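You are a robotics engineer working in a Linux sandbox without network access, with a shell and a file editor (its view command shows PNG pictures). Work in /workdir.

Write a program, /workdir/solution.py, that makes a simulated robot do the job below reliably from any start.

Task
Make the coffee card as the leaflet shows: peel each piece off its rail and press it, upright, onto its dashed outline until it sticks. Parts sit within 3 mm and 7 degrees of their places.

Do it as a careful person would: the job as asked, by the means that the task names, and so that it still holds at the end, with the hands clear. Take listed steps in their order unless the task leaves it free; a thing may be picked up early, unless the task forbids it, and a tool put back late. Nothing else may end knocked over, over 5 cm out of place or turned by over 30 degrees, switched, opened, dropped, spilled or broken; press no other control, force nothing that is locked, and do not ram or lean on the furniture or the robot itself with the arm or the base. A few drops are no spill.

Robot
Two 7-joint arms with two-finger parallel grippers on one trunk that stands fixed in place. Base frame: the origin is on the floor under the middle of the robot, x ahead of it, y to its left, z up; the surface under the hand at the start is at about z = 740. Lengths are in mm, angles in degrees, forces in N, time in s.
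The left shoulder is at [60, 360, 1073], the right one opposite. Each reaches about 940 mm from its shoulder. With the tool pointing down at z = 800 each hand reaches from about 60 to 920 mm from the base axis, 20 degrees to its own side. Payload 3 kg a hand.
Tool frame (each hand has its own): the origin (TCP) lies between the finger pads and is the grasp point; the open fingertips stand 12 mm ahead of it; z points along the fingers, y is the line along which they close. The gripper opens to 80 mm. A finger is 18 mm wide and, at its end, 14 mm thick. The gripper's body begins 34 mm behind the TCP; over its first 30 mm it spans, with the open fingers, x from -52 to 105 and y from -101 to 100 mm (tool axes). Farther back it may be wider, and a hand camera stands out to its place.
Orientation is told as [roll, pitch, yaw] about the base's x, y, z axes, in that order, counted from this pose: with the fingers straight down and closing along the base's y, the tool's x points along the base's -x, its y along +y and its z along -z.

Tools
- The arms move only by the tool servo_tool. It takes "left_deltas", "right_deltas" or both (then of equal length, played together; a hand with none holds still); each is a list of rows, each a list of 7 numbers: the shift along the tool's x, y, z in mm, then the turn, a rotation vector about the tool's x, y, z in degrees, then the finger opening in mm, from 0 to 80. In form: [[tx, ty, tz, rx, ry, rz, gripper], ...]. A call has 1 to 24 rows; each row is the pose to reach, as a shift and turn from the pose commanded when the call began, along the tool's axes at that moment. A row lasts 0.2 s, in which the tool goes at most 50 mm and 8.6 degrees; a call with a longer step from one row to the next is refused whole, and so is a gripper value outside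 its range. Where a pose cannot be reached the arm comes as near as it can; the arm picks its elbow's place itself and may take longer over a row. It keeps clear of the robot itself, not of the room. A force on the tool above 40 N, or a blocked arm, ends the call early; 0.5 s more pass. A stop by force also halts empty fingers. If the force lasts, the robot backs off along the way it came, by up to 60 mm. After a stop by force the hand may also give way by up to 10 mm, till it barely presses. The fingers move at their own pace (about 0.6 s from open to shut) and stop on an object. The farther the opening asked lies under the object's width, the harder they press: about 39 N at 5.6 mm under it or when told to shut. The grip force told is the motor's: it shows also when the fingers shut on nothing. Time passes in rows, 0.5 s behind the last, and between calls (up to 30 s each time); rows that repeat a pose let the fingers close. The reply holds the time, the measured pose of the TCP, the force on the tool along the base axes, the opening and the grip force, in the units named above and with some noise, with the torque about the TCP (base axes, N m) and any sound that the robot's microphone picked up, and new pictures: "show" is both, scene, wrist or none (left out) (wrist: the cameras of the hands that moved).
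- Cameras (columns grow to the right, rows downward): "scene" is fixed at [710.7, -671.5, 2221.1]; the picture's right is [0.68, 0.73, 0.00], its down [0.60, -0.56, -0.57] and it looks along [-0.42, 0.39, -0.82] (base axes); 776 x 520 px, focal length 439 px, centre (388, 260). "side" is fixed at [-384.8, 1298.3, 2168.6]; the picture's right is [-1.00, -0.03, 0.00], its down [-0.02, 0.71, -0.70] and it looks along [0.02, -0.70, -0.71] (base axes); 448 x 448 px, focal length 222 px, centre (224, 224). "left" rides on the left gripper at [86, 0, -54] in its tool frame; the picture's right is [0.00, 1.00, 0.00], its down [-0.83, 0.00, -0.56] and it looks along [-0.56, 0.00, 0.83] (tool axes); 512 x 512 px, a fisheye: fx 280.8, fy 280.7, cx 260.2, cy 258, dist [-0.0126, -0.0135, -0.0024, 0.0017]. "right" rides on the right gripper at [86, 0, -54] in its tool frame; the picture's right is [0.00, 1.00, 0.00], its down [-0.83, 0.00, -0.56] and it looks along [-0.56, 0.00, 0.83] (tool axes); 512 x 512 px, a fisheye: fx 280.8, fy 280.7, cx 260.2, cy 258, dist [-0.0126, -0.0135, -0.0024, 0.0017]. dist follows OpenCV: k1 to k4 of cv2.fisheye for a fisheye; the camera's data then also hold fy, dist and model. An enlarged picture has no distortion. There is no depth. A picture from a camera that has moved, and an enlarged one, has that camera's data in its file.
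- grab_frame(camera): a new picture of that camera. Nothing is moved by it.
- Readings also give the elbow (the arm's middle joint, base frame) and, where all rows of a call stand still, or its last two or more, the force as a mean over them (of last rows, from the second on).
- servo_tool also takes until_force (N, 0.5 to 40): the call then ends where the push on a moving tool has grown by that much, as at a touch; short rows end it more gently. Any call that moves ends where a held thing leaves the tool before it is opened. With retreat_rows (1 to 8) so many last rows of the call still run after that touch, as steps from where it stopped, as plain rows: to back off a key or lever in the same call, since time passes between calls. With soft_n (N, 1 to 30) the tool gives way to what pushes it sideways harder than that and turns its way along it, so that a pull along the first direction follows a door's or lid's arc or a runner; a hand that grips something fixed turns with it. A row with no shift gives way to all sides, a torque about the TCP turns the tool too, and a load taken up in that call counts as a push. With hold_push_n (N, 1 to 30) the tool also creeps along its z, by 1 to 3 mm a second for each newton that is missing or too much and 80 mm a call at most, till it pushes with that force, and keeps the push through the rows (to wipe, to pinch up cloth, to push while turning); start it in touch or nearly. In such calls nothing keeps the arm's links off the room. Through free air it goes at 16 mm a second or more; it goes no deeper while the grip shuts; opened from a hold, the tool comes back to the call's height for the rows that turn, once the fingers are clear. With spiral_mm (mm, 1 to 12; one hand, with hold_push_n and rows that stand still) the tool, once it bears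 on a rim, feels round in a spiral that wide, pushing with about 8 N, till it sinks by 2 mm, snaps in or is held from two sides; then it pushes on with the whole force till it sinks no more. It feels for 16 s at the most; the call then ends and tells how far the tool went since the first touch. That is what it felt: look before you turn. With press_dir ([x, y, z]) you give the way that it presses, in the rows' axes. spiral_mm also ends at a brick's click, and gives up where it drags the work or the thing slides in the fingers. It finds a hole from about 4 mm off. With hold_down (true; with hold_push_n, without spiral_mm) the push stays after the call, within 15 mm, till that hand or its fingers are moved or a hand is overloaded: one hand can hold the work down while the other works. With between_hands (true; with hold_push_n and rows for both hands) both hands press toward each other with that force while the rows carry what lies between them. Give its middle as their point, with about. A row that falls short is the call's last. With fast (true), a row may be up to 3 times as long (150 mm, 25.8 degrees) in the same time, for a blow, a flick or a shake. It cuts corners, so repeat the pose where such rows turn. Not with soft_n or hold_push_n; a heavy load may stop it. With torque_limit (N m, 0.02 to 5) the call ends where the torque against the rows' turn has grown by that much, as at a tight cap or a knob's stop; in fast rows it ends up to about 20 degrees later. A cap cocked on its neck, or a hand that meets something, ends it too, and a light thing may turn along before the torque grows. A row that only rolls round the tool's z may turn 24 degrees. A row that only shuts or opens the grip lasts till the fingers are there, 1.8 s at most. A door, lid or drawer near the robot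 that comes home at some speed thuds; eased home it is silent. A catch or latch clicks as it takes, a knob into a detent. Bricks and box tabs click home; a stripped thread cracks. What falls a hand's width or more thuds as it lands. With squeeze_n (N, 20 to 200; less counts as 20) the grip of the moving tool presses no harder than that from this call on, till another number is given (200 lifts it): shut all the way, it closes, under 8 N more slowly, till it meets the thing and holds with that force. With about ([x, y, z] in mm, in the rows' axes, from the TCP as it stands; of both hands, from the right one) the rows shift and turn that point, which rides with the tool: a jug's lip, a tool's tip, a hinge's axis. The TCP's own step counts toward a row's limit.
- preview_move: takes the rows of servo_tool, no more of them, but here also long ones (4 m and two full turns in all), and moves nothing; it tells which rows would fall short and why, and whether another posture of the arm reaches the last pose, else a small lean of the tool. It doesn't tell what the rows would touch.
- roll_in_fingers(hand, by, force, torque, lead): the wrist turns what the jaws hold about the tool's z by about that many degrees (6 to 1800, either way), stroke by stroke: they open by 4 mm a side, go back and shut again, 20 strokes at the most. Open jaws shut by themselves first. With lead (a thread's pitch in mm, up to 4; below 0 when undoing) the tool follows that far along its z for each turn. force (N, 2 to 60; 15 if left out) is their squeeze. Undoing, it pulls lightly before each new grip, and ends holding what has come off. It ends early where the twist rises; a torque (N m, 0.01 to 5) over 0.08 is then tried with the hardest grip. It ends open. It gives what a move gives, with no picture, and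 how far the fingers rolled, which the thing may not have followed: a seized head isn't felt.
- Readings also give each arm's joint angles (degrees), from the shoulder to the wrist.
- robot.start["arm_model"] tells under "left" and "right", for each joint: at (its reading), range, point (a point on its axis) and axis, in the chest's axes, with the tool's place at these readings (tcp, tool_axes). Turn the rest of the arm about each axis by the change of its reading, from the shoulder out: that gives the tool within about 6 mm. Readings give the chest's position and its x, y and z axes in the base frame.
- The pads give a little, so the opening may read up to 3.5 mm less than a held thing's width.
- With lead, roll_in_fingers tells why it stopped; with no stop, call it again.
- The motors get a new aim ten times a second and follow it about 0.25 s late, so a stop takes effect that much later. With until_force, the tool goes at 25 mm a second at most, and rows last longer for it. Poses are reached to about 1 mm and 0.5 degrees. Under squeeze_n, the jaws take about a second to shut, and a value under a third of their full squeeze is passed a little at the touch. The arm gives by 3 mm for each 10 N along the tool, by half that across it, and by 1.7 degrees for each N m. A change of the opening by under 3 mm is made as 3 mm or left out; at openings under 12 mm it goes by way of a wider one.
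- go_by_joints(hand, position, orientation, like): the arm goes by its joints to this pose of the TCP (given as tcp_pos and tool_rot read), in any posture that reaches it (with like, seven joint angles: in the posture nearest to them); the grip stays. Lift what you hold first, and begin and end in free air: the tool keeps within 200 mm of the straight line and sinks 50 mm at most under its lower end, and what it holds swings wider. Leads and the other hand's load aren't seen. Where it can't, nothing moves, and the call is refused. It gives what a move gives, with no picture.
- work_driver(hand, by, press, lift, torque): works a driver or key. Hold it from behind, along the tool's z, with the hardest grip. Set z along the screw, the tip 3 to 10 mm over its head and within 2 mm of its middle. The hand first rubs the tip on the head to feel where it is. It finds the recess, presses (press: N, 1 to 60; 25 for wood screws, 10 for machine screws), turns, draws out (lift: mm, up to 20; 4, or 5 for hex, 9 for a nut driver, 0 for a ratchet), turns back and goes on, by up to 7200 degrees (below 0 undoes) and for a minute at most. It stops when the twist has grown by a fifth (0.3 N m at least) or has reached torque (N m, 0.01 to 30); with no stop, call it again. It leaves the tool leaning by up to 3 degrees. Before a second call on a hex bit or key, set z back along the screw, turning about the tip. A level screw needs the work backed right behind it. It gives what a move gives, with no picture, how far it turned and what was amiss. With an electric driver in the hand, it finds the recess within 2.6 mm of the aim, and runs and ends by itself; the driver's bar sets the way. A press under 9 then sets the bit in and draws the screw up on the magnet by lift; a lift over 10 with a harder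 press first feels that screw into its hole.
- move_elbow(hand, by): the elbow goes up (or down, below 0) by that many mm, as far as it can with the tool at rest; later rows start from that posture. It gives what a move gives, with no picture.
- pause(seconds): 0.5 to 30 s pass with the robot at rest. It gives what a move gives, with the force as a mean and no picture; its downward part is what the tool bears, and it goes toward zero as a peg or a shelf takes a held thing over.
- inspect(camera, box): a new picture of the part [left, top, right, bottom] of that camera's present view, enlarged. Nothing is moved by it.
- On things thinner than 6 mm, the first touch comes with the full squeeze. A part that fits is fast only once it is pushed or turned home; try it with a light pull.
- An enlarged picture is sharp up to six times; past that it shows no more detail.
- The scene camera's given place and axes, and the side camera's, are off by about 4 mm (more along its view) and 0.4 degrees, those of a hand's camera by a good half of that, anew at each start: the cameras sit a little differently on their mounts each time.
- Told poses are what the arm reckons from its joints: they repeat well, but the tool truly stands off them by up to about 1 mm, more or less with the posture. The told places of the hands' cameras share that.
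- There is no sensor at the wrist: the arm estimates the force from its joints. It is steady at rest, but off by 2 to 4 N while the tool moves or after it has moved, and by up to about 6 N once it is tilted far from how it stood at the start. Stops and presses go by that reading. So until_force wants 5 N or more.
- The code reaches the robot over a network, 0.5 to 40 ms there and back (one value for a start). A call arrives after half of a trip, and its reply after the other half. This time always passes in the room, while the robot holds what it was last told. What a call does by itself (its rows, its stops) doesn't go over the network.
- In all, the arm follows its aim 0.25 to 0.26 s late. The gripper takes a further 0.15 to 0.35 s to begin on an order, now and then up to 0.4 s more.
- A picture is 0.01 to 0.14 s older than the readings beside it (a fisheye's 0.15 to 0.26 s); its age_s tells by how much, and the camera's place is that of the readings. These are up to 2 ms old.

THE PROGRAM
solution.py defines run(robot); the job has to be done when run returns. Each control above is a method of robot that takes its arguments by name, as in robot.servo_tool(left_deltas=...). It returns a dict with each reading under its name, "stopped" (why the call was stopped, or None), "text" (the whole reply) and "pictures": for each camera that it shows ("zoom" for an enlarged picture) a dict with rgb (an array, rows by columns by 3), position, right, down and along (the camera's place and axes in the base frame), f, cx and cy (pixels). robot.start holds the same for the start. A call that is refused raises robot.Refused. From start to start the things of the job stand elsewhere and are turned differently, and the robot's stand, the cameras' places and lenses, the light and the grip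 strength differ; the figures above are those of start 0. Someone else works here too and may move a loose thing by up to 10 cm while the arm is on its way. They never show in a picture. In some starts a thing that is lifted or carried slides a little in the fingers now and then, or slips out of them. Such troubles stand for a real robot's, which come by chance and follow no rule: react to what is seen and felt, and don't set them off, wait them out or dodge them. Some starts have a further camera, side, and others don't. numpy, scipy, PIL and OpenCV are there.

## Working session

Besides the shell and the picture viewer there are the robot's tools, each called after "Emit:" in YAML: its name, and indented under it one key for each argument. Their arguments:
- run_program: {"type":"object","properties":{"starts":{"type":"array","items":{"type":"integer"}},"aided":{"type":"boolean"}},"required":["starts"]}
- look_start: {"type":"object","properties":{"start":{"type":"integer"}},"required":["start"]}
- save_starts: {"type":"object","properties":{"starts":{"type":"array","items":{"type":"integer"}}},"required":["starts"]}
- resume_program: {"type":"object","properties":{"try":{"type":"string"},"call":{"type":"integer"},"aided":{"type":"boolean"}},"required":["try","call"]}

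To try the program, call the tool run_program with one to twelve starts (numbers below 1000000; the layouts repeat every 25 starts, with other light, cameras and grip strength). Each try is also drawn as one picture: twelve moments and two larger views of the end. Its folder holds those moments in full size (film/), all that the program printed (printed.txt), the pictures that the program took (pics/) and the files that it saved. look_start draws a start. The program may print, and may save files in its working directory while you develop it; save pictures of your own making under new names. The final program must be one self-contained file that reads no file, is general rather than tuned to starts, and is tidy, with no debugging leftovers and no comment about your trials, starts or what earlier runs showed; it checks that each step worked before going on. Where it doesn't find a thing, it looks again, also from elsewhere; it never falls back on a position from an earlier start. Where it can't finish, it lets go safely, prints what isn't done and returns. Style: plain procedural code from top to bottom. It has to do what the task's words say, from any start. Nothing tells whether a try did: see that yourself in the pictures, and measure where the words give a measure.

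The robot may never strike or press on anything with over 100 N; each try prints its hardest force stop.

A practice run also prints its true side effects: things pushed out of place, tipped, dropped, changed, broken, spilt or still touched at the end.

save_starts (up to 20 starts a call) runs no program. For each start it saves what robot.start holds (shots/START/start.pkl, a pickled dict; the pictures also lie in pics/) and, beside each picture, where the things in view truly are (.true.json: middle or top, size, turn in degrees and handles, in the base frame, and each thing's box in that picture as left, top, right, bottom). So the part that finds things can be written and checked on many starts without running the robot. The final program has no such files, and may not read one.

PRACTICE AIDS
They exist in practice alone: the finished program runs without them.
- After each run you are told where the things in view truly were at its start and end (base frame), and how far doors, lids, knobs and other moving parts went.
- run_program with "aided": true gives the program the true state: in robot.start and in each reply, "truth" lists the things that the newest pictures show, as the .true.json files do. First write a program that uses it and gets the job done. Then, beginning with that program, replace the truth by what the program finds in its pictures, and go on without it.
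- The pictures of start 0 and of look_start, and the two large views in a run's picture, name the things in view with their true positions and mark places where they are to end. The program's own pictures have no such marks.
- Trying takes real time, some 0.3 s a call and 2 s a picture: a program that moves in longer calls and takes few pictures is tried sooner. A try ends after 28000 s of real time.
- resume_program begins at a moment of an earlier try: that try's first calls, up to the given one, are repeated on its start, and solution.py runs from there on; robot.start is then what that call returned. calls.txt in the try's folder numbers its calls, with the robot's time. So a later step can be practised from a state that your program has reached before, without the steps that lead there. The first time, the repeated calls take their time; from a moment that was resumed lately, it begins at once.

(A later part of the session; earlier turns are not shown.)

```bash
cd /workdir && cat src/shapes.py src/geo.py src/things.py
```

```text
# ---------------------------------------------------------------- the pieces, in mm, anticlockwise

def ellipse(u, v, a, b):
    return [(u + a * np.cos(t), v + b * np.sin(t)) for t in np.linspace(0, 2 * np.pi, 49)]


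def rectangle(a, b):
    return [(-a, -b), (a, -b), (a, b), (-a, b), (-a, -b)]


def mirrored(half):
    return half + [(-u, v) for u, v in half[::-1]]


CUP = [(-13, -14), (10.4, -14), (12, -13.6), (13.1, -12.4), (13.5, -10.6), (13.1, -8.2), (13.6, -6), (15.3, -3.3),
       (16.2, 1.1), (16, 4), (15.1, 6.3), (14.1, 7.5), (11.5, 9.4), (9.7, 12), (6.8, 13.2), (1.9, 13.9), (-3.8, 14),
       (-9, 13.5), (-13, 12.3), (-14.2, 10.5), (-11.9, -2.7), (-12.2, -5.5), (-13.6, -7.4), (-15.6, -8.9),
       (-16.2, -11.3), (-15.2, -13.2), (-13, -14)]
HANDLE = [(6.6, -5.7), (8.5, -5.9), (10.5, -5.2), (12.3, -3.2), (13.5, -0.8), (13.9, 1.8), (13.2, 4.7), (11.9, 6.1),
          (10.4, 6.5), (8.6, 6)]
SAUCER = [(-13.8, -9.3), (-14.8, -11), (-13.8, -12.5), (11.1, -12.5), (12.1, -11), (11.1, -9.3), (-13.8, -9.3)]
CUP_PRINT = [(line, inset, 1, 1) for line, inset in (
    (ellipse(-1.75, 10.5, 11.05, 2.25), 0), ([(-12.7, 10.3), (-9.3, -9.3)], 0), ([(5.8, -9.3), (9.2, 10.3)], 0),
    (SAUCER, 0), (HANDLE, -1.1), (HANDLE, 1.1))]
STEAM = [(-2.5, -14.8), (2.5, -14.9), (3.9, -14.3), (5.7, -12.7), (7.2, -10.7), (7.8, -8.6), (7.6, -6.6), (6.1, -3.2),
         (5.6, -0.8), (5.8, 1.4), (6.9, 4.2), (6.9, 5.8), (6.3, 6.9), (3.4, 9.6), (2.6, 10.9), (1.6, 13.6), (0, 14.8),
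         (-1.6, 14.8), (-3.3, 13.6), (-6, 8.3), (-7.3, 5), (-7.7, 1.1), (-7, -1.5), (-4.9, -5.6), (-4.4, -7),
         (-4.2, -9.2), (-4.7, -12.2), (-4.1, -13.8), (-2.5, -14.8)]
STEAM_PRINT = [(line, inset, 1, 1) for inset in (-0.87, 0.87) for line in (
    [(-0.8, 12), (-3.5, 7), (-4.7, 4), (-5, 1.5), (-4.2, -1), (-1.5, -5), (-0.4, -7.3), (-0.3, -9), (-1.8, -12)],
    [(4.2, 5), (2.4, 3.3), (1.3, 1), (1.2, -0.8), (2, -2.8), (4.2, -5.8), (4.9, -8), (4.4, -10), (2.2, -12)])]
HEART = mirrored([(0, -6.1), (0.5, -5.9), (1.6, -4.2), (5, -1), (6.2, 0.6), (6.7, 2.4), (6.4, 3.8), (5.5, 5), (4, 6),
                  (2.5, 6.1), (1.1, 5.6), (0, 4.7)])
BANNER = mirrored([(0, -8), (30, -8), (26, 0), (30, 8), (0, 8)])


def kind(outline, thickness, tint=None, plain=(), across="", marks=(), ink=1, symmetric=False):
    """tint: log of red and blue over green, found at the plain spots; across: axes to grip along."""
    outline = np.array(outline, float)
    return SimpleNamespace(outline=outline, half=np.abs(outline).max(0), thickness=thickness, tint=tint,
                           plain=np.array(plain, float), across=across, marks=marks, ink=ink,
                           swing=90 if symmetric else 180)


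def cup_kind(tint):
    return kind(CUP, 3, tint, [(-8, -6), (4, -6), (-9, 6), (6, 6), (-2, 6.5)], "v", CUP_PRINT)


def panel_kind(tint):
    return kind(rectangle(84, 28), 2, tint, [(u, v) for u in range(-80, 81, 10) for v in (-25, 24)], "v")


KINDS = {
    "card": kind(rectangle(89, 63.5), 1, ink=-1),
    "white panel": panel_kind((0.05, -0.06)),
    "tan panel": panel_kind((0.17, -0.27)),
    "yellow cup": cup_kind((0.27, -1.06)),
    "teal cup": cup_kind((-0.79, -0.12)),
    "red cup": cup_kind((1.07, -0.12)),
    "banner": kind(BANNER, 3, (0.43, 0.03), [(u, v) for u in (-20, 0, 20) for v in (-5.5, 5.5)], "v", symmetric=True),
    "oval": kind(ellipse(0, 0, 25, 13), 3, (0.4, -0.3), ellipse(0, 0, 21, 10), "v", symmetric=True),
    "steam": kind(STEAM, 3, (0.07, -0.11), [(0, 7), (1, 9), (-1.5, 3), (-1.5, -1), (2, -7)], "u", STEAM_PRINT),
    "heart": kind(HEART, 3, (0.1, -0.07), [(0, 0), (-3, 2.5), (3, 2.5)], "vu"),
}

# The leaflet's order: each piece, what it goes on, and the middle of its dashed outline there.
LEAFLET = [
    ("white panel", "card", 0, -30.5), ("tan panel", "card", 0, 30.5),
    ("yellow cup", "white panel", 64.7, 5.5), ("teal cup", "white panel", 27.8, 5.5),
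    ("red cup", "white panel", -65.1, 5.5),
    ("banner", "tan panel", -19.7, 11.5), ("oval", "white panel", -18.4, 5.5),
    ("steam", "tan panel", -66.6, -8.6), ("steam", "tan panel", 26.6, -8.6), ("steam", "tan panel", 63.6, -8.6),
    ("heart", "red cup", -1.8, -0.5), ("heart", "teal cup", -1.8, -0.5), ("heart", "yellow cup", -1.8, -0.5),
]
DASH_INSET = 0.8
TABLE_TOP = 740.0
BOARD = np.array([640.0, 280.0])
BOARD_HEIGHT = 11.0
RAIL_HEIGHT = 8.0
RAIL_WIDTH = 7.0

# The robot. PAD is the outline of an open finger's pad as its camera sees it: ahead, sideways and above the TCP.
PAD = np.array([(7.6, 47.9, 5.6), (-9.6, 47.9, 5.6), (-9.7, 49.2, 5.6), (-7.1, 50.3, -11.4), (-6.4, 39.9, -11.9),
                (-2.5, 40.3, -12.9), (0.6, 41.5, -12.9), (2.5, 40.3, -12.9), (5.9, 40.5, -12.9), (9.4, 40.6, -10.4),
                (9.7, 40.6, -6.9), (7.1, 41, -2.9), (9.9, 40.6, -2.4), (7.2, 39.5, 5.6), (7.6, 47.9, 5.6)])
SIDES = {"left": 1, "right": -1}
POINTING_DOWN = np.diag([-1.0, 1.0, -1.0])
CAMERA_AXES = ("right", "down", "along")
TIP = 12.4
TIP_WIDTH = 17.0
REACH = 803.0
WRIST = 170.0

HOVER = 25.0
PRESS_DEPTH, PRESS_FORCE = 7.0, 6.0
DAB_DEPTHS = (3.0, 2.2, 1.5)
FAIR_FIT, GOOD_FIT, SURE_FIT = 0.28, 0.45, 0.68
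# ---------------------------------------------------------------- geometry
# A pose is [x, y, z, turn] of a level face; u runs to its right and v to its top.

def turned(points, degrees):
    c, s = np.cos(np.radians(degrees)), np.sin(np.radians(degrees))
    return np.asarray(points, float) @ np.array([[c, s], [-s, c]])


def wrapped(degrees):
    return (degrees + 180.0) % 360.0 - 180.0


def on_face(pose, points):
    """Points (u, v) of a face, in the frame that its pose is given in."""
    flat = turned(points, pose[3]) + pose[:2]
    return np.concatenate([flat, np.full(flat.shape[:-1] + (1,), pose[2])], -1)


def compose(pose, offset):
    return np.r_[on_face(pose, offset[:2]) + [0, 0, offset[2]], wrapped(pose[3] + offset[3])]


def relative(pose, other):
    return np.r_[turned(other[:2] - pose[:2], -pose[3]), other[2] - pose[2], wrapped(other[3] - pose[3])]


def inverse(offset):
    return relative(offset, np.zeros(4))


def close_to(pose, other, distance, angle):
    return np.linalg.norm((pose - other)[:2]) < distance and abs(wrapped(pose[3] - other[3])) < angle


def sampled(line, inset=0.0):
    """Points half a millimetre apart along a polyline, and the normals to its right."""
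    line = np.asarray(line, float).reshape(-1, 2)
    run = np.r_[0, np.cumsum(np.hypot(*np.diff(line, axis=0).T))]
    def at(s):
        return np.c_[np.interp(s, run, line[:, 0]), np.interp(s, run, line[:, 1])]
    s = np.arange(0.25, run[-1], 0.5)
    normals = turned(at(s + 0.4) - at(s - 0.4), -90)
    normals /= np.linalg.norm(normals, axis=1, keepdims=True)
    return at(s) - inset * normals, normals


def project(picture, points):
    rays = np.asarray(points, float) - picture["position"]
    x, y, z = (rays @ np.asarray(picture[axis]) for axis in ("right", "down", "along"))
    if picture.get("model") == "fisheye":
        radius = np.maximum(np.hypot(x, y), 1e-9)
        angle = np.arctan2(radius, z)
        gain = angle * np.polyval([*picture["dist"][::-1], 1.0], angle ** 2) / radius
    else:
        gain = 1.0 / np.maximum(z, 1e-6)
    return np.stack([picture["cx"] + picture["f"] * x * gain,
                     picture["cy"] + picture.get("fy", picture["f"]) * y * gain], -1)


def seen_at(eye, points, height):
    """Where the sight lines from the eye through the points cross a level plane."""
    rays = points - eye
    return eye[:2] + rays[..., :2] * ((height - eye[2]) / rays[..., 2:])
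# ---------------------------------------------------------------- finding the pieces

def new_piece(name, parent=None, slot=(0, 0)):
    """slot: where it belongs on its parent; offset: where it was last seen there, once it is laid down."""
    piece = SimpleNamespace(name=name, kind=KINDS[name], parent=parent, children=[], offset=None, stuck=False,
                            slot=np.array([*slot, KINDS[name].thickness, 0.0]))
    if parent:
        parent.children.append(piece)
    return piece


def pose_on_card(job, piece):
    """Where the card, or a piece on it, is expected; for a piece not yet laid down, its outline."""
    if piece.parent is None:
        return np.array([job.card_pose[0], job.card_pose[1], job.mat + piece.kind.thickness, job.card_pose[3]])
    return compose(pose_on_card(job, piece.parent), piece.slot if piece.offset is None else piece.offset)


def over_card(job, pose):
    return (np.abs(relative(job.card_pose, pose)[:2]) < job.card.kind.half + 5).all()


def strokes(line, inset=0.0, edge=1, ink=0):
    points, normals = sampled(line, inset)
    return np.c_[points, np.zeros(len(points)), normals, np.tile([edge, ink], (len(points), 1))]


def model_of(piece, pose, eye, leave_out=None):
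    """A piece's edges as the eye sees them, with its print, its free outlines and the pieces on it."""
    rim = strokes(piece.kind.outline)
    facing = ((relative(pose, np.r_[eye, 0])[:2] - rim[:, :2]) * rim[:, 3:5]).sum(1) > 0.25 * (eye[2] - pose[2])
    parts = [rim, rim[facing] - [0, 0, piece.kind.thickness, 0, 0, 0, 0]]
    parts += [strokes(*mark) for mark in piece.kind.marks]
    for child in piece.children:
        if child is leave_out:
            continue
        if child.stuck:
            offset, part = child.offset, model_of(child, compose(pose, child.offset), eye, leave_out)
        else:
            offset, part = child.slot * [1, 1, 0, 1], strokes(child.kind.outline, DASH_INSET, 0, piece.kind.ink)
        parts.append(np.c_[on_face(offset, part[:, :2]) + part[:, :3] * [0, 0, 1],
                           turned(part[:, 3:5], offset[3]), part[:, 5:]])
    return np.vstack(parts)


def looks_like(pictures, piece, pose):
    """Whether the face has the piece's colour and stands out, which a mere dashed outline doesn't."""
    around = sampled(piece.kind.outline, -2.0)[0]
    shades = []
    for points in (piece.kind.plain, around):
        colours, shown = colours_at(pictures, on_face(pose, points)[None])
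        if not shown.any():
            return False
        shades.append(np.log(colours[shown] + 20))
    face = np.median(shades[0], 0)
    return (np.linalg.norm(face[[0, 2]] - face[1] - piece.kind.tint) < 0.4
            and np.percentile(np.linalg.norm(shades[1] - face, axis=1), 70) > 0.25)


def fit(pictures, piece, guess, reach, swing, depth=0.0, count=1, leave_out=None):
    """The best fits of a piece near the guess as (score, pose); with depth, its apparent size sets its height."""
    return match(pictures, lambda pose, eye: model_of(piece, pose, eye, leave_out), guess, reach, swing, depth, count)


def find(pictures, piece, guess, reach, swing, depth=0.0, count=1, least=GOOD_FIT):
    """The poses of the fits that are good in shape and colour, the best first."""
    return [pose for score, pose in fit(pictures, piece, guess, reach, swing, depth, count)
            if score > least and looks_like(pictures, piece, pose)]


def track(picture, piece, guess, swing, least, leave_out=None):
    """The pose of a partly hidden piece, or None. Farther from the guess it has to fit clearly better."""
    near_score, near = fit([picture], piece, guess, 2.5, swing, leave_out=leave_out)[0]
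    far_score, far = fit([picture], piece, guess, 12, swing, count=3, leave_out=leave_out)[0]
    if far_score > max(near_score + 0.1, GOOD_FIT):
        return far
    return near if near_score > least else None


def brought_to(picture, pose, height):
    """A fitted pose, slid along its sight line to a height that is known better."""
    return np.r_[seen_at(picture["position"], pose[:3], height), height, pose[3]]


def find_board(picture, height):
    """The pose of the green board in a wide picture, and whether all of it is in view."""
    under = np.array([*picture["position"][:2], height, 0.0])
    view, shown = top_view([picture], under, (300, 300), 0.5)
    red, green, blue = np.log(view + 20).transpose(2, 0, 1)
    mask = shown & (green - red > 0.17) & (green > blue - 0.05)
    mask = cv2.morphologyEx(mask.astype(np.uint8), cv2.MORPH_OPEN, np.ones((3, 3), np.uint8))
    blobs = cv2.findContours(mask, cv2.RETR_EXTERNAL, cv2.CHAIN_APPROX_SIMPLE)[0]
    if not blobs or max(map(cv2.contourArea, blobs)) < 2000:
        return None, False
    middle, size, angle = cv2.minAreaRect(max(blobs, key=cv2.contourArea))
    angle += 90 * (size[0] < size[1])
    pose = compose(under, np.array([2 * (middle[0] - 300), 2 * (middle[1] - 300), 0, angle % 180 - 180]))
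    return pose, np.abs(2 * np.sort(size)[::-1] - BOARD).max() < 40
```

```bash
cd /workdir && for s in 15 18 16 17; do echo == $s; cat runs/050_start$s/sum.txt | tail -4; done; grep -n "choose =>" runs/050_start18/log.txt | tail -4
```

```text
== 15
steam r/90/0 0.5,-0.1,0.1 P 0.5,-0.0,-0.0 
heart r/180/10 1.0,0.5,-0.1 P 1.0,0.5,0.1 
heart r/180/0 0.4,0.1,-0.1 P 0.2,0.3,-0.1 
heart r/180/0 -0.3,-0.3,-1.2 P -0.5,0.1,-1.4 -0.7,0.5,0.2 -1.1,-0.0,-0.0 0.6,0.3,0.3 1.0,0.0,0.1 -0.4,-0.3,0.2 0.6,0.8,0.4 0.4,-0.2,-0.2 0.0,0.3,1.0 0.7,-0.3,0.1 0.7,-0.1,-0.1 1.0,0.5,1.1 0.2,0.4,1.0 -0.5,0.1,-0.6 S -1.2,0.8,0.0 -1.3,0.1,-0.1 1.1,0.4,0.1 1.1,0.0,0.1 -0.4,-0.2,0.1 0.6,0.8,0.4 0.5,-0.2,-0.1 -0.0,0.3,0.9 0.7,-0.4,0.1 0.8,-0.1,0.0 1.0,0.5,1.1 -3.5,0.4,0.2 -0.4,0.1,-0.5
== 18
steam r/90/0 0.2,0.9,0.2 P 0.2,0.8,0.1 
heart r/180/5 1.4,0.1,0.2 P 1.3,0.2,0.3 
heart r/180/0 -0.5,1.0,-1.6 P -0.6,1.1,-1.6 
heart r/180/0 -0.5,-0.3,0.2 P -0.6,-0.2,0.2 -0.4,0.5,0.4 -0.4,0.1,0.3 -0.3,0.6,0.0 0.3,0.4,0.0 -0.8,0.4,-0.1 0.2,0.5,0.4 0.4,1.2,0.9 0.2,0.2,-0.7 0.2,-0.8,-0.5 0.1,1.1,-0.0 1.3,0.2,0.9 -0.6,1.1,-1.2 -0.6,-0.3,0.6 S -0.6,0.0,0.4 -0.4,-0.5,0.4 -0.3,0.5,-0.1 0.4,0.3,0.1 -0.8,0.2,-0.0 0.3,0.5,0.3 0.4,1.2,1.1 0.2,0.4,-0.9 0.4,-0.6,-0.7 0.2,1.0,-0.1 -2.2,0.3,0.2 -0.6,1.1,-1.2 -0.6,-0.2,0.6
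== 16
steam r/90/0 0.3,0.7,-0.1 P 0.4,0.6,-0.1 
heart r/180/5 0.1,0.5,1.1 P 0.1,0.6,1.1 
heart r/180/0 -0.2,0.8,-0.7 P -0.2,0.8,-0.8 
heart r/180/0 -0.0,0.7,-1.1 P -0.0,0.7,-1.1 -0.5,-0.0,0.1 -1.1,-0.3,0.2 0.3,0.3,0.1 0.3,-0.0,-0.4 0.5,0.1,0.1 0.5,-0.2,0.3 -0.6,0.3,-0.1 0.0,-1.3,-0.2 0.1,0.0,0.1 0.4,0.7,0.1 0.0,0.6,1.8 -0.2,0.8,0.0 -0.1,0.7,-0.5 S -0.5,-0.2,0.1 -1.0,-0.2,0.1 0.3,0.3,0.1 0.3,0.1,-0.4 0.6,-0.0,0.0 0.4,-0.1,0.5 -0.5,0.3,-0.1 0.1,-1.2,-0.4 -0.0,0.0,0.3 0.4,0.8,0.2 0.0,0.6,1.9 -0.2,0.8,-0.1 -0.1,0.7,-0.5
== 17
steam r/90/0 -0.1,-0.1,-0.1 P -0.0,0.0,0.1 
heart r/180/5 0.7,-0.1,-0.0 P 0.5,0.1,-0.2 
heart r/180/0 0.3,0.3,0.3 P 0.3,0.3,0.2 
heart r/180/0 0.6,0.5,-0.8 P 0.6,0.5,-0.8 0.0,-0.2,0.2 -0.3,-0.0,0.0 -0.5,-0.3,-0.4 0.1,-0.5,-0.1 -1.2,0.7,-0.5 0.3,0.4,1.0 -0.5,-0.2,-0.3 1.0,-0.2,-0.9 -0.0,-0.5,-0.3 -0.0,-0.1,-0.2 0.4,0.0,1.2 0.2,0.2,1.3 0.6,0.5,-0.2 S 0.1,-0.3,0.1 -0.2,-0.2,0.0 -0.3,-0.3,-0.5 0.3,-0.5,-0.1 -1.2,0.7,-0.4 0.3,0.4,1.0 -0.5,-0.2,-0.4 1.0,-0.3,-0.7 -0.1,-0.6,-0.2 -0.2,-0.1,-0.2 0.4,0.0,1.0 0.3,0.2,1.3 0.6,0.5,0.1
580: 568.5   choose => 
638: 619.4   choose => 
696: 668.9   choose => 
753: 717.2   choose => 
```

```bash
cd /workdir && python3 - <<'E'
import re
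for s in (15,18,16,17):
    L=open(f'runs/050_start{s}/log.txt').read().split('\n')
    idx=[i for i,l in enumerate(L) if 'press ...' in l]
    for k,i in enumerate(idx[-3:]):
        print('== start',s,'heart',10+k)
        j=i+1
        while 'press =>' not in L[j]:
            print(re.sub(r' +',' ',L[j])[:125]); j+=1
    if s==18: break
E
```

```text
== start 15 heart 10
 679.0 r 2 [703.2, 127.8, 784.2, 90.6] err [-0.2, -0.1, 0.2, -0.3] F [-0.7, 0.1, 0.6] gap 0.0 30.0 
 679.9 r 1 [703.2, 132.6, 771.0, 89.9] err [0.1, 0.4, -0.5, 0.0] F [-1.0, -0.9, -1.2] gap 0.0 29.8 
 681.2 r 4 [702.9, 132.2, 764.8, 89.9] err [-0.2, 0.0, 0.3, 0.0] F [-1.2, 1.0, -0.2] gap 0.0 29.1 
 683.2 r 9 [703.8, 132.0, 761.3, 89.9] err [0.7, -0.2, 6.8, 0.0] F [-0.1, 0.5, 0.8] gap 0.0 29.0 stopped in row 7 (right hand
 686.3 r 13 [703.4, 132.5, 760.8, 89.9] err [1.8, 1.5, 6.5, 0.0] F [1.9, 1.9, 10.2] gap 0.0 29.7 
 688.8 r 10 [703.3, 132.1, 762.2, 89.9] err [-0.3, -0.3, -0.6, 0.0] F [0.6, 1.3, -0.4] gap 0.0 29.3 
 692.2 r 14 [703.3, 132.0, 762.0, 89.9] err [-0.3, -0.4, -0.8, 0.0] F [0.7, 0.0, 0.1] gap 0.0 29.7 
 695.5 r 14 [703.4, 132.2, 762.5, 89.9] err [-0.2, -0.2, -0.3, 0.0] F [0.4, 0.3, -0.6] gap 0.0 29.5 
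 698.8 r 14 [703.8, 132.7, 762.8, 89.9] err [0.2, 0.3, -0.0, 0.0] F [-1.3, -0.4, 0.1] gap 0.0 29.4 
 699.8 r 2 [704.1, 132.4, 771.2, 89.9] err [0.6, 0.1, -0.3, 0.0] F [0.1, 0.9, -0.2] gap 0.0 29.5 
 701.1 r 4 [702.8, 127.9, 785.0, 89.9] err [-0.3, -0.3, -0.0, 0.0] F [-0.6, -1.2, 0.4] gap 23.0 0.1 
== start 15 heart 11
 727.9 r 2 [703.3, 34.3, 784.3, 90.5] err [-0.1, -0.0, -0.0, -0.1] F [-0.5, -0.1, -0.7] gap 0.0 29.5 
 728.7 r 1 [702.9, 33.3, 771.5, 90.0] err [0.2, 0.2, 1.2, 0.1] F [-0.2, -0.1, 0.7] gap 0.0 29.3 
 730.0 r 4 [702.9, 33.1, 763.0, 90.0] err [0.2, 0.0, -0.3, 0.1] F [0.7, -1.5, -0.5] gap 0.0 29.9 
 732.1 r 9 [703.4, 33.0, 759.7, 90.0] err [0.6, -0.1, 6.4, 0.1] F [-0.4, -0.4, 0.5] gap 0.0 29.8 stopped in row 8 (right hand
 735.2 r 13 [703.3, 32.8, 759.5, 90.0] err [2.1, 0.8, 6.8, 0.1] F [-0.5, 0.7, 10.8] gap 0.0 29.8 
 737.8 r 10 [703.1, 32.8, 760.7, 90.0] err [-0.2, -0.5, -0.5, 0.1] F [-1.2, -0.2, 0.1] gap 0.0 29.8 
 741.1 r 14 [703.0, 32.8, 760.5, 90.0] err [-0.3, -0.5, -0.7, 0.1] F [0.2, 0.9, -0.6] gap 0.0 29.7 
 744.5 r 14 [702.9, 32.3, 760.6, 90.0] err [-0.4, -1.0, -0.6, 0.1] F [-0.3, 0.9, -1.2] gap 0.0 29.6 
 747.8 r 14 [703.0, 32.4, 760.5, 90.0] err [-0.3, -0.9, -0.7, 0.1] F [0.2, 1.7, -1.3] gap 0.0 29.7 
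 748.7 r 2 [703.2, 32.7, 770.6, 90.0] err [-0.0, -0.5, 0.3, 0.1] F [0.6, 0.4, -0.7] gap 0.0 29.7 
 750.0 r 4 [702.9, 32.8, 785.1, 90.0] err [0.2, -0.3, -0.2, 0.1] F [0.8, 1.2, -0.1] gap 23.0 0.1 
== start 15 heart 12
 775.3 r 2 [703.3, -2.9, 783.9, 89.2] err [0.3, -0.1, -0.1, -0.0] F [0.0, 0.2, 0.1] gap 0.0 29.7 
 776.0 r 1 [702.4, -2.7, 770.6, 88.7] err [0.1, 0.5, 0.6, 0.0] F [-0.7, -0.7, -0.8] gap 0.0 29.3 
 777.4 r 4 [702.8, -3.7, 762.9, 88.7] err [0.5, -0.5, -0.1, 0.0] F [-1.0, -0.8, -0.4] gap 0.0 29.4 
 779.4 r 9 [703.3, -3.5, 759.8, 88.7] err [0.9, -0.2, 6.8, 0.0] F [0.3, -0.6, -0.2] gap 0.0 29.4 stopped in row 7 (right hand
 782.5 r 13 [702.4, -3.5, 759.6, 88.7] err [1.5, 0.9, 6.8, 0.0] F [1.2, -0.3, 10.5] gap 0.0 30.0 
 785.1 r 10 [702.3, -3.6, 760.5, 88.7] err [-0.7, -0.4, -0.8, 0.0] F [-0.6, -0.7, -0.6] gap 0.0 29.9 
 788.4 r 14 [702.6, -3.5, 760.4, 88.7] err [-0.4, -0.3, -0.9, 0.0] F [-0.7, 0.0, 0.0] gap 0.0 29.7 
 791.7 r 14 [702.5, -3.8, 760.3, 88.7] err [-0.5, -0.6, -1.0, 0.0] F [-0.4, 0.8, -0.6] gap 0.0 29.5 
 795.1 r 14 [702.3, -3.7, 760.3, 88.7] err [-0.7, -0.5, -1.0, 0.0] F [0.4, 0.3, -0.6] gap 0.0 29.3 
 796.0 r 2 [702.5, -3.7, 769.7, 88.7] err [-0.3, -0.4, -0.3, 0.0] F [0.9, -0.5, -0.7] gap 0.0 29.5 
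 797.3 r 4 [702.7, -3.5, 785.2, 88.7] err [0.4, -0.3, 0.2, 0.0] F [-1.0, 1.0, -0.9] gap 23.0 0.2 
== start 18 heart 10
 647.3 r 2 [654.7, 176.9, 784.8, 90.2] err [0.1, -0.3, -0.2, -0.5] F [-1.1, -1.5, -1.5] gap 0.0 19.1 
 648.0 r 1 [655.0, 180.4, 771.5, 90.2] err [0.4, 0.0, -0.3, -0.1] F [-0.1, -1.2, 0.3] gap 0.0 19.3 
 649.3 r 4 [654.5, 180.2, 765.1, 90.2] err [-0.1, -0.2, 0.3, -0.1] F [-0.9, -0.7, -0.4] gap 0.0 19.7 
 651.1 r 9 [654.6, 180.3, 761.4, 90.2] err [0.0, -0.1, 6.7, -0.1] F [-1.6, -1.2, 1.0] gap 0.0 19.4 stopped in row 6 (right ha
 654.2 r 13 [654.7, 180.4, 761.2, 90.2] err [1.6, 1.4, 6.7, -0.0] F [-1.4, -0.4, 9.5] gap 0.0 18.9 
 656.7 r 10 [654.8, 180.3, 762.5, 90.2] err [-0.1, -0.3, -0.5, -0.1] F [-0.7, -1.3, -0.5] gap 0.0 19.4 
 660.0 r 14 [654.9, 180.3, 762.2, 90.2] err [0.0, -0.3, -0.7, -0.1] F [-0.9, -0.6, -0.2] gap 0.0 19.2 
 663.3 r 14 [655.0, 180.3, 762.2, 90.2] err [0.1, -0.3, -0.7, -0.1] F [-1.3, -1.0, -0.3] gap 0.0 19.5 
 666.6 r 14 [655.0, 180.2, 762.2, 90.2] err [0.1, -0.4, -0.7, -0.1] F [-1.7, -0.9, -1.6] gap 0.0 19.3 
 667.6 r 2 [655.0, 180.6, 771.4, 90.2] err [0.1, 0.1, -0.4, -0.1] F [-0.6, -2.8, -1.2] gap 0.0 19.5 
 668.9 r 4 [654.3, 176.9, 786.3, 90.2] err [-0.3, 0.5, 0.3, -0.1] F [0.5, -1.0, -1.0] gap 23.0 0.0 
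== start 18 heart 11
 695.6 r 2 [655.5, 82.6, 785.3, 88.8] err [0.3, 0.4, 0.3, -0.5] F [-0.2, -0.8, -1.4] gap 0.0 19.8 
 696.3 r 1 [656.2, 83.4, 771.4, 88.3] err [0.4, 0.6, 0.4, -0.4] F [0.2, -1.6, -1.2] gap 0.0 20.0 
 697.6 r 4 [655.8, 83.0, 763.9, 88.3] err [-0.0, 0.2, -0.1, -0.4] F [-1.1, -1.0, -0.4] gap 0.0 19.5 
 699.4 r 9 [655.8, 83.0, 760.6, 88.3] err [-0.0, 0.2, 6.6, -0.4] F [-1.2, -1.8, 0.8] gap 0.0 19.7 stopped in row 6 (right han
 702.5 r 13 [655.8, 83.1, 760.4, 88.3] err [1.7, 1.4, 6.8, -0.4] F [-1.6, -2.0, 11.0] gap 0.0 20.3 
 705.0 r 10 [655.8, 82.8, 761.7, 88.3] err [-0.3, -0.3, -0.4, -0.4] F [-0.6, -1.4, -0.3] gap 0.0 19.8 
 708.3 r 14 [655.8, 82.8, 761.6, 88.3] err [-0.3, -0.3, -0.5, -0.4] F [-0.3, -2.0, -1.3] gap 0.0 19.6 
 711.7 r 14 [655.8, 82.8, 761.6, 88.3] err [-0.3, -0.3, -0.5, -0.4] F [-0.2, -1.4, 0.1] gap 0.0 19.9 
 715.0 r 14 [655.8, 82.9, 761.6, 88.3] err [-0.3, -0.2, -0.5, -0.4] F [-0.9, -0.5, -0.1] gap 0.0 19.6 
 715.9 r 2 [655.9, 82.8, 771.3, 88.3] err [-0.1, -0.3, 0.3, -0.4] F [0.3, -1.4, -1.0] gap 0.0 19.9 
 717.2 r 4 [656.4, 82.6, 786.2, 88.3] err [0.6, -0.2, 0.2, -0.4] F [-0.6, -1.5, 0.1] gap 23.0 0.1 
== start 18 heart 12
 742.4 r 2 [654.5, 46.9, 784.7, 90.7] err [-0.2, 0.4, -0.2, -0.5] F [-0.6, -0.9, -0.4] gap 0.0 20.3 
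 743.1 r 1 [654.9, 47.1, 771.7, 90.2] err [0.3, 0.7, 0.8, -0.4] F [-2.0, -1.1, 0.7] gap 0.0 19.9 
 744.4 r 4 [654.5, 46.5, 763.9, 90.2] err [-0.1, 0.1, 0.0, -0.4] F [-0.7, -0.7, 0.3] gap 0.0 20.2 
 746.4 r 9 [654.9, 46.9, 760.7, 90.2] err [0.4, 0.5, 6.8, -0.4] F [-1.4, -1.7, 0.4] gap 0.0 20.1 stopped in row 7 (right hand
 749.5 r 13 [654.7, 46.6, 760.5, 90.2] err [1.7, 1.2, 6.8, -0.4] F [-0.6, -0.7, 11.5] gap 0.0 19.8 
 752.0 r 10 [654.7, 46.5, 761.5, 90.2] err [-0.3, -0.3, -0.7, -0.4] F [-0.5, -1.5, 0.5] gap 0.0 20.1 
 755.3 r 14 [654.8, 46.5, 761.4, 90.2] err [-0.2, -0.3, -0.8, -0.4] F [-0.5, -0.9, -0.1] gap 0.0 19.9 
 758.6 r 14 [654.6, 46.5, 761.4, 90.2] err [-0.4, -0.3, -0.8, -0.4] F [-0.1, 0.2, 0.2] gap 0.0 20.3 
 762.0 r 14 [654.5, 46.4, 761.3, 90.2] err [-0.5, -0.4, -0.9, -0.4] F [-1.4, -0.1, -0.3] gap 0.0 19.6 
 762.9 r 2 [654.4, 46.7, 771.1, 90.2] err [-0.5, 0.0, 0.2, -0.4] F [-0.2, -0.3, -0.7] gap 0.0 20.0 
 764.2 r 4 [654.9, 46.0, 785.6, 90.2] err [0.3, -0.4, -0.3, -0.4] F [-0.1, -1.1, -0.3] gap 23.0 0.0 
```

```bash
cd /workdir && cat src/exptail.py && sed -n 1,140p src/rig.py
```

```text
def setup(robot, stuck):
    start = robot.start
    card = new_piece("card"); pieces = []
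    for name, onto, u, v in LEAFLET:
        pieces.append(new_piece(name, next(piece for piece in [card, *pieces] if piece.name == onto), (u, v)))
    for p in (pieces[:stuck] if isinstance(stuck, int) else [pieces[i] for i in stuck]): p.stuck = True; p.offset = p.slot.copy()
    shoulder = {h: np.array([60., 360. * s, 1073.]) for h, s in SIDES.items()}
    job = SimpleNamespace(robot=robot, reading=start, shoulder=shoulder, card=card, pieces=pieces, card_pose=None,
                          loose={}, mat=751., board=np.array([700., 80, 751, -90]), parked=set(),
                          opening=dict.fromkeys(SIDES, 80.0), lean=dict.fromkeys(SIDES, 0.0), mount={}, mount_error={})
    job.aim = {hand: tool(job, hand) for hand in SIDES}; _J[0] = job; job.mat_felt = dict.fromkeys(SIDES, job.mat)
    for hand in SIDES:
        park(job, hand); set_fingers(job, hand, 80); set_fingers(job, hand, 80); calibrate(job, hand)
    survey(job, 'left')
    return job


def grip_on_card(job, piece):
    pose = pose_on_card(job, piece)
    cost, hand, yaw, lean = min(ways_to_hold(job, [pose], piece.kind.across))
    width = 2 * piece.kind.half[1 if yaw % 180 == 0 else 0]
    hover(job, hand, pose, yaw, lean, width); _cp(job, piece, hand); pose = pose_on_card(job, piece)
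    g = compose(pose, np.array([0, 0, 0, yaw]))
    move(job, hand, raised(g, 10), step=10.); move(job, hand, raised(g, 2), step=4.); touch_down(job, hand, g[2] - 8)
    g = at_height(g, hand_pose(job, hand)[2] + 0.2); move(job, hand, g, step=2.)
    set_fingers(job, hand, width + 2); set_fingers(job, hand, width - 2)
    return hand, g, width, pose


def lift_test(job, piece, ups=(0, 2, 4, 8)):
    hand, g, width, pose = grip_on_card(job, piece); out = []
    for up in ups:
        move(job, hand, raised(g, up), step=1., rest=3)
        take_picture(job, hand, corners(pose, piece.kind.half + 60))
        r = job.reading; out.append('%d: z%.1f F%.1f g%.0f p%d' % (up, hand_pose(job, hand)[2] - g[2], r[hand + '_ft_force'][2], r[hand + '_grip_force'], _npic[0]))
    move(job, hand, g, step=1., rest=1); set_fingers(job, hand, width + 6); lift_clear(job, hand)
    print(piece.name, ' | '.join(out))


def shear_test(job, piece, label, steps=(0, 0.8, 1.6, 2.6, -0.8, -1.6, -2.6)):
    hand, g, width, pose = grip_on_card(job, piece); out = []; top = job.pieces[0]; base = None
    g = raised(g, 0.2); along = turned([0, 1], g[3])
    for d in steps:
        move(job, hand, compose(g, np.array([0, d, 0, 0])), step=0.5, rest=3)
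        p = take_picture(job, hand, corners(pose, piece.kind.half + 60))
        sc, q = fit([p], top, pose_on_card(job, top) if base is None else base, 4, 2, leave_out=piece)[0]
        base = q if base is None else base
        out.append('%.1f: card %.1f F%.1f' % ((hand_pose(job, hand) - g)[:2] @ along, (q - base)[:2] @ along, np.array(job.reading[hand + '_ft_force'][:2]) @ along))
    move(job, hand, g, step=1., rest=1); set_fingers(job, hand, width + 6); lift_clear(job, hand)
    print(label, piece.name, ' | '.join(out))


def nudge_test(job, piece, label, sign=1, steps=(0, 2, 2.6, 3.0, 3.4, 3.8, 4.2, 4.6, 5.0, 5.5)):
    pose = pose_on_card(job, piece)
    cost, hand, yaw, lean = min(ways_to_hold(job, [pose], piece.kind.across))
    width = 2 * piece.kind.half[1 if yaw % 180 == 0 else 0]
    hover(job, hand, pose, yaw, lean, width); _cp(job, piece, hand); pose = pose_on_card(job, piece)
    g = compose(pose, np.array([0, 0, 0, yaw]))
    move(job, hand, raised(g, 10), step=10.); move(job, hand, raised(g, 2), step=4.); touch_down(job, hand, g[2] - 8)
    g = at_height(g, hand_pose(job, hand)[2] + 0.8); move(job, hand, g, step=2.)
    top = piece.parent if piece.parent.parent is None or piece.parent.parent.parent is None else piece.parent.parent
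    base = pbase = None; along = turned([0, 1], g[3]); out = []
    if (along @ [1, 0] if abs(along[0]) > 0.5 else along[1]) < 0: sign = -sign
    along = along * sign
    for d in steps:
        move(job, hand, compose(g, np.array([0, sign * d, 0, 0])), step=0.5, rest=3)
        r = job.reading
        p = take_picture(job, hand, corners(pose, piece.kind.half + 50))
        sc, q = fit([p], top, pose_on_card(job, top) if base is None else base, 4, 2, leave_out=piece)[0]
        sc2, w = fit([p], piece, pose if pbase is None else pbase, 5, 8)[0]
        if base is None: base, pbase, f0 = q, w, np.array(r[hand + '_ft_force'][:2]) @ along
        out.append('%.1f: pc %.1f card %.1f F%.1f' % ((hand_pose(job, hand) - g)[:2] @ along, (w - pbase)[:2] @ along, (q - base)[:2] @ along, np.array(r[hand + '_ft_force'][:2]) @ along))
    move(job, hand, compose(g, np.array([0, sign * (steps[-1] - 3), 0, 0])), step=1., rest=1); lift_clear(job, hand)
    _cp(job, piece, hand)
    print(label, piece.name, np.round(along), ' | '.join(out))
    return hand, yaw


def flip_test(job, piece):
    pose = pose_on_card(job, piece); hand, yaw, width = 'left', 0, 56.0
    hover(job, hand, pose, yaw, 0.0, width); _cp(job, piece, hand); pose = pose_on_card(job, piece)
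    g = pose.copy()
    move(job, hand, raised(g, 10), step=10.); move(job, hand, raised(g, 2), step=4.); touch_down(job, hand, g[2] - 8)
    g = at_height(g, hand_pose(job, hand)[2] + 0.1); move(job, hand, g, step=2.)
    set_fingers(job, hand, width + 2); set_fingers(job, hand, width - 4)
    move(job, hand, raised(g, 12), step=1.5); up = g + [-120, 100, 230, 0]; move(job, hand, up, step=15., rest=3)
    take_picture(job, hand); n = [_npic[0]]
    for lean in (40, 80):
        job.lean[hand] = lean; move(job, hand, up, rest=5); take_picture(job, hand); n.append(_npic[0])
    print('flip', n, job.reading['left_tool_rot'], job.reading['left_finger_gap'])
    job.lean[hand] = 0; move(job, hand, up, rest=3); move(job, hand, raised(g, 14), step=15., rest=3); touch_down(job, hand, g[2] + 0.5)
    set_fingers(job, hand, width + 6); lift_clear(job, hand)


PROFILE = [[(16, 2.0, 10), (0, 2.5, 0)]]
def push_profile(job, hand, spot):
    move(job, hand, raised(spot, 10), step=20.0, rest=0)
    move(job, hand, raised(spot, 3), step=4.0, rest=2)
    idle = np.array(job.reading[hand + "_ft_force"]); out = []
    touch_down(job, hand, spot[2] - 7)
    inward = job.shoulder[hand][:2] - spot[:2]
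    direction = np.array([*0.29 * inward / np.linalg.norm(inward), -1, 0])
    surface = tips_of(*job.aim[hand])
    for depth, step, rest in PROFILE[0]:
        move(job, hand, surface + depth * direction, step=step, rest=rest)
        out.append('%.0f' % (job.reading[hand + "_ft_force"][2] - idle[2]))
        if VERBOSE: print(job.reading['text'][-300:], [t for t in job.reading.get('truth', []) if 'oval' in str(t)])
    move_to_height(job, hand, spot[2] + 10, step=5.0, rest=0)
    _ev('F' + ','.join(out)); _forces.append(','.join(out))
    return True
VERBOSE = False; _forces = []


def tilt_test(job, panel, tilt=38):
    pose = pose_on_card(job, panel); hand, yaw, width = 'left', 0, 56.0
    hover(job, hand, pose, yaw, 0.0, width); _cp(job, panel, hand); pose = pose_on_card(job, panel)
    g = pose.copy()
    move(job, hand, raised(g, 10), step=10.); move(job, hand, raised(g, 2), step=4.); touch_down(job, hand, g[2] - 8)
    g = at_height(g, hand_pose(job, hand)[2] + 0.1); move(job, hand, g, step=2.)
    set_fingers(job, hand, width + 2); set_fingers(job, hand, width - 4)
    held = relative(hand_pose(job, hand), pose)
    move(job, hand, raised(g, 12), step=1.5); up = g + [0, 0, 110, 0]; move(job, hand, up, step=15., rest=3)
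    def look():
        now = compose(hand_pose(job, hand), held); p = take_picture(job, hand, corners(now, panel.kind.half + 15)); p['blind'] = []; r = []
        def walk(q, at):
            for c in q.children:
                if c.stuck:
                    sc, w = fit([p], c, compose(at, c.offset), 2, 3)[0]; r.append((c.name[:2], sc, w)); walk(c, compose(at, c.offset))
        walk(panel, now); return r
    a = look()
    job.lean[hand] = tilt; move(job, hand, up, rest=3); job.lean[hand] = 0; move(job, hand, up, rest=4)
    b = look()
    print('tilt pics', _npic[0], ' '.join('%s:%.1f(%.1f>%.1f)' % (x[0], np.linalg.norm((x[2] - y[2])[:2]), x[1], y[1]) for x, y in zip(a, b)))
    move(job, hand, raised(g, 14), step=15., rest=3); touch_down(job, hand, g[2] + 0.5)
    set_fingers(job, hand, width + 6); lift_clear(job, hand)


def dab(job, piece, profile, hand='left', inward_part=0.28, yaw=0):
    pose = pose_on_card(job, piece)
    hover(job, hand, pose, yaw, 0.0, 40); _cp(job, piece, hand); spot = pose_on_card(job, piece) + [0, 0, 0, yaw]
    set_fingers(job, hand, 0.0)
    move(job, hand, raised(spot, 10), step=20.0, rest=0)
    move(job, hand, raised(spot, 2), step=4.0, rest=3)
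    idle = np.array(job.reading[hand + "_ft_force"]); out = []
    inward = job.shoulder[hand][:2] - spot[:2]
    direction = np.array([*inward_part * inward / np.linalg.norm(inward), -1, 0])
    surface = raised(spot, -0.2)
    move(job, hand, raised(surface, 0.5), step=1.0, rest=1)
    for depth, step, rest in profile:
        move(job, hand, surface + depth * direction if depth > 0 else raised(surface, -depth), step=step, rest=rest)
        out.append('%.1f:%.1f(z%.1f)' % (depth, job.reading[hand + "_ft_force"][2] - idle[2], hand_pose(job, hand)[2] - spot[2]))
    move_to_height(job, hand, spot[2] + 10, step=5.0, rest=0)
    job.opening[hand] = 50; lift_clear(job, hand)
    print(piece.name, piece.parent.name, ' '.join(out))


def to_table(job, where=(690, 505)):
    panel = job.pieces[0]
    pose = pose_on_card(job, panel); hand, yaw, width = 'left', 0, 56.0
    hover(job, hand, pose, yaw, 0.0, width); _cp(job, panel, hand); pose = pose_on_card(job, panel)
    g = pose.copy()
    move(job, hand, raised(g, 10), step=10.); move(job, hand, raised(g, 2), step=4.); touch_down(job, hand, g[2] - 8)
    g = at_height(g, hand_pose(job, hand)[2] + 0.1); move(job, hand, g, step=2.)
    set_fingers(job, hand, width + 2); set_fingers(job, hand, width - 3)
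    move(job, hand, raised(g, 12), step=1.5); move(job, hand, raised(g, 40), step=4.)
    d = np.array([*(where - job.card_pose[:2]), 0, 0])
    move(job, hand, raised(g + d / 2, 40), step=12., rest=0); move(job, hand, raised(g + d, 40), step=12.)
    move(job, hand, raised(g + d, -6), step=4.); touch_down(job, hand, g[2] - 16)
    print('set down at', hand_pose(job, hand)[2] - g[2])
    job.mat += hand_pose(job, hand)[2] - g[2]; job.mat_felt = dict.fromkeys(SIDES, job.mat); job.card_pose = job.card_pose + d
    set_fingers(job, hand, width + 6); lift_clear(job, hand)


def rig_setup(robot, stuck, where=(690, 505), mat=740.):
    start = robot.start
    card = new_piece("card"); pieces = []
    for name, onto, u, v in LEAFLET:
        pieces.append(new_piece(name, next(piece for piece in [card, *pieces] if piece.name == onto), (u, v)))
    for p in [pieces[i] for i in stuck]: p.stuck = True; p.offset = p.slot.copy()
    shoulder = {h: np.array([60., 360. * s, 1073.]) for h, s in SIDES.items()}
    job = SimpleNamespace(robot=robot, reading=start, shoulder=shoulder, card=card, pieces=pieces, card_pose=np.array([*where, mat + 1, -90]),
                          loose={}, mat=mat, board=np.array([700., 80, 751, -90]), parked={'right'},
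                          opening=dict.fromkeys(SIDES, 80.0), lean=dict.fromkeys(SIDES, 0.0), mount={}, mount_error={})
    job.aim = {hand: tool(job, hand) for hand in SIDES}; _J[0] = job; job.mat_felt = dict.fromkeys(SIDES, job.mat)
    hand = 'left'; park(job, hand); set_fingers(job, hand, 80); set_fingers(job, hand, 80); calibrate(job, hand)
    return job


def measure(job, piece, hand='left'):
    """Pose of white, and offsets of the piece and its parent."""
    white = job.pieces[0]; base = piece if piece.parent is white else piece.parent
    pose = pose_on_card(job, piece)
    job.opening[hand] = 60; job.parked.discard(hand)
    move(job, hand, at_height(pose, job.mat + 33), step=25., rest=3)
    picture = picture_of_outline(job, hand, base, pose_on_card(job, base))
    ok = find_parent(job, picture, base, leave_out=base); r = []
    for p in ([base] if base is piece else [base, piece]):
        sc, w = fit([picture], p, pose_on_card(job, p), 4, 12, leave_out=piece)[0]
        p.offset = relative(pose_on_card(job, p.parent), w); r.append(p.offset.copy()); ok = ok and sc > 0.4
    return r if ok else None


def poke(job, piece, profile, hand='left', inward_part=0.28):
    spot = pose_on_card(job, piece)
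    set_fingers(job, hand, 0.0)
    move(job, hand, raised(spot, 8), step=20.0, rest=0)
    move(job, hand, raised(spot, 2), step=4.0, rest=3)
    idle = np.array(job.reading[hand + "_ft_force"]); out = []
    inward = job.shoulder[hand][:2] - spot[:2]
    direction = np.array([*inward_part * inward / np.linalg.norm(inward), -1, 0])
    surface = raised(spot, -0.3)
    for depth, step, rest in profile:
        move(job, hand, surface + depth * direction if depth > 0 else raised(surface, -depth), step=step, rest=rest)
        if depth > 0: out.append('%.1f' % (job.reading[hand + "_ft_force"][2] - idle[2]))
    move_to_height(job, hand, spot[2] + 8, step=5.0, rest=0)
    return ','.join(out)


def probe(job, piece, before, hand='left'):
    pose = pose_on_card(job, piece); width = 2 * piece.kind.half[1]
    off = (piece.offset - piece.slot)[1] + ((piece.parent.offset - piece.parent.slot)[1] if piece.parent.name != 'white panel' else 0)
    sign = -1 if off > 0 else 1
    along = np.r_[turned([0, sign], pose[3]), 0, 0]
    card0 = pose.copy()
    set_fingers(job, hand, width + 7); g = at_height(pose, pose[2] - 2.0)
    move(job, hand, g, step=3., rest=1)
    gap = job.reading[hand + '_finger_gap']
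    move(job, hand, g + along * ((gap - width) / 2 + 2.2), step=0.8, rest=1)
    move(job, hand, raised(g, 1) + along * ((gap - width) / 2), step=1.5, rest=0); move(job, hand, raised(g, 8) + along * 2, step=4., rest=0)
    after = measure(job, piece, hand)
    if after is None or before is None: return '?'
    moved = (pose_on_card(job, piece) - card0)[:2] @ along[:2]
    slips = [np.linalg.norm((a - b)[:2]) for a, b in zip(after, before)]
    L('PROBE', piece.name, 'moved', moved, 'slips', np.array(slips), 'off', piece.offset - piece.slot)
    if slips[-1] > 0.9: return 'X'
    if slips[0] > 0.9: return 'C'
    return 'ok' if moved > 1.0 else '?m'


def cycles(job, plan, which=(6, 10, 11, 12)):
    for label, profile in plan:
        out = []
        for i in which:
            piece = job.pieces[i]
            before = measure(job, piece)
            f = poke(job, piece, profile) if profile else ''
            if not profile: move_to_height(job, 'left', pose_on_card(job, piece)[2] + 8, step=10., rest=0)
            out.append('%s/%s' % (probe(job, piece, before), f.split(',')[-1]))
        print(label, ' '.join(out)); L('CYCLE', label, ' '.join(out))


def rows_along(job, hand, offsets):
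    """Rows at base-frame offsets from the present aim; the aim is tracked without correction."""
    position, axes = job.aim[hand]
    ok = play(job, hand, [np.r_[axes.T @ o, 0, 0, 0] for o in offsets])
    job.aim[hand] = (position + offsets[-1], axes)
    return ok


def tap(job, piece, zs, script, hand='left'):
    """script: list of calls, each a list of depths below the surface."""
    spot = at_height(pose_on_card(job, piece), zs)
    set_fingers(job, hand, 0.0)
    move(job, hand, raised(spot, 8), step=20.0, rest=0)
    move(job, hand, raised(spot, 2), step=4.0, rest=3)
    inward = job.shoulder[hand][:2] - spot[:2]
    direction = np.array([*0.28 * inward / np.linalg.norm(inward), -1])
    idle = np.array(job.reading[hand + "_ft_force"]); out = []
    for depths in script:
        now = zs - tips_of(*job.aim[hand])[2]
        rows_along(job, hand, [(d - now) * direction for d in depths])
        if depths[-1] > -0.5: out.append((job.reading[hand + "_ft_force"][2] - idle[2], hand_pose(job, hand)[2] - zs))
    move_to_height(job, hand, spot[2] + 8, step=5.0, rest=0)
    return out


def shove(job, piece, sign, by, hand='left'):
    pose = pose_on_card(job, piece); width = 2 * piece.kind.half[1]
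    along = np.r_[turned([0, sign], pose[3]), 0, 0]
    set_fingers(job, hand, width + 7); g = at_height(pose, pose[2] - 1.9)
    move(job, hand, g, step=3., rest=1)
    gap = job.reading[hand + '_finger_gap']
    move(job, hand, g + along * ((gap - width) / 2 + by), step=1.0, rest=1)
    move(job, hand, raised(g, 8), step=4., rest=0)
    return along[:2]


def trials(job, piece, plan, hand='left'):
    before = measure(job, piece); spot = pose_on_card(job, piece)
    set_fingers(job, hand, 0.0); move(job, hand, raised(spot, 8), step=20.0, rest=0); move(job, hand, raised(spot, 2), step=4.0, rest=2)
    touch_down(job, hand, spot[2] - 6); move_to_height(job, hand, spot[2] - 1.5, step=1., rest=3); zs = hand_pose(job, hand)[2]
    print(piece.name, 'surface', round(zs - spot[2], 2)); move_to_height(job, hand, spot[2] + 8, step=5.0, rest=0)
    sign, fresh = 1, False
    for label, script, n in [('warm', [[-1.5, 0.5] + [0.5] * 6, [-2]], 2)] + plan:
```

```bash
cd /workdir && ls runs/050_start18 | head -20 | tr '\n' ' '; echo; awk '$0 ~ /64[5-9]\.|65[0-9]\.|66[0-9]\./' runs/050_start18/calls.txt | cut -c1-110 | head -30; echo; grep -nE "^ *[0-9]+" runs/050_start15/calls.txt | awk '/72[6-9]\.|7[34][0-9]\.|750\./' | cut -c1-110 | head -20; sed -n 140,298p src/rig.py | grep -n "^def "
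```

```text
calls.txt film film.png log.txt p001.pkl p002.pkl p003.pkl p004.pkl p005.pkl p006.pkl p007.pkl p008.pkl p009.pkl p010.pkl p011.pkl p012.pkl p013.pkl p014.pkl p015.pkl p016.pkl 
384 645.9 s servo_tool
385 645.9 s inspect
386 647.3 s servo_tool
387 648.0 s servo_tool
388 649.3 s servo_tool
389 651.1 s servo_tool
390 654.2 s servo_tool
391 656.7 s servo_tool
392 660.0 s servo_tool
393 663.3 s servo_tool
394 666.6 s servo_tool
395 667.6 s servo_tool
396 668.9 s servo_tool
397 668.9 s inspect

434:434 726.3 s servo_tool
435:435 726.3 s inspect
436:436 727.9 s servo_tool
437:437 728.7 s servo_tool
438:438 730.0 s servo_tool
439:439 732.1 s servo_tool
440:440 735.2 s servo_tool
441:441 737.8 s servo_tool
442:442 741.1 s servo_tool
443:443 744.5 s servo_tool
444:444 747.8 s servo_tool
445:445 748.7 s servo_tool
446:446 750.0 s servo_tool
447:447 750.1 s inspect
24:def chain_of(piece):
28:def measure2(job, piece, hand='left'):
44:def fence_trials(job, piece, plan, hand='left'):
75:def tool_axes(a):
79:def snap(job, piece, hand='left'):
94:def free_trials(job, piece, plan, hand='left'):
115:def only_touch(job, hand, spot):
121:def grab_white(job, hand='left'):
135:def seat(job, g, hand='left'):
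143:def tilt2(job, tilt=45, hand='left'):
```

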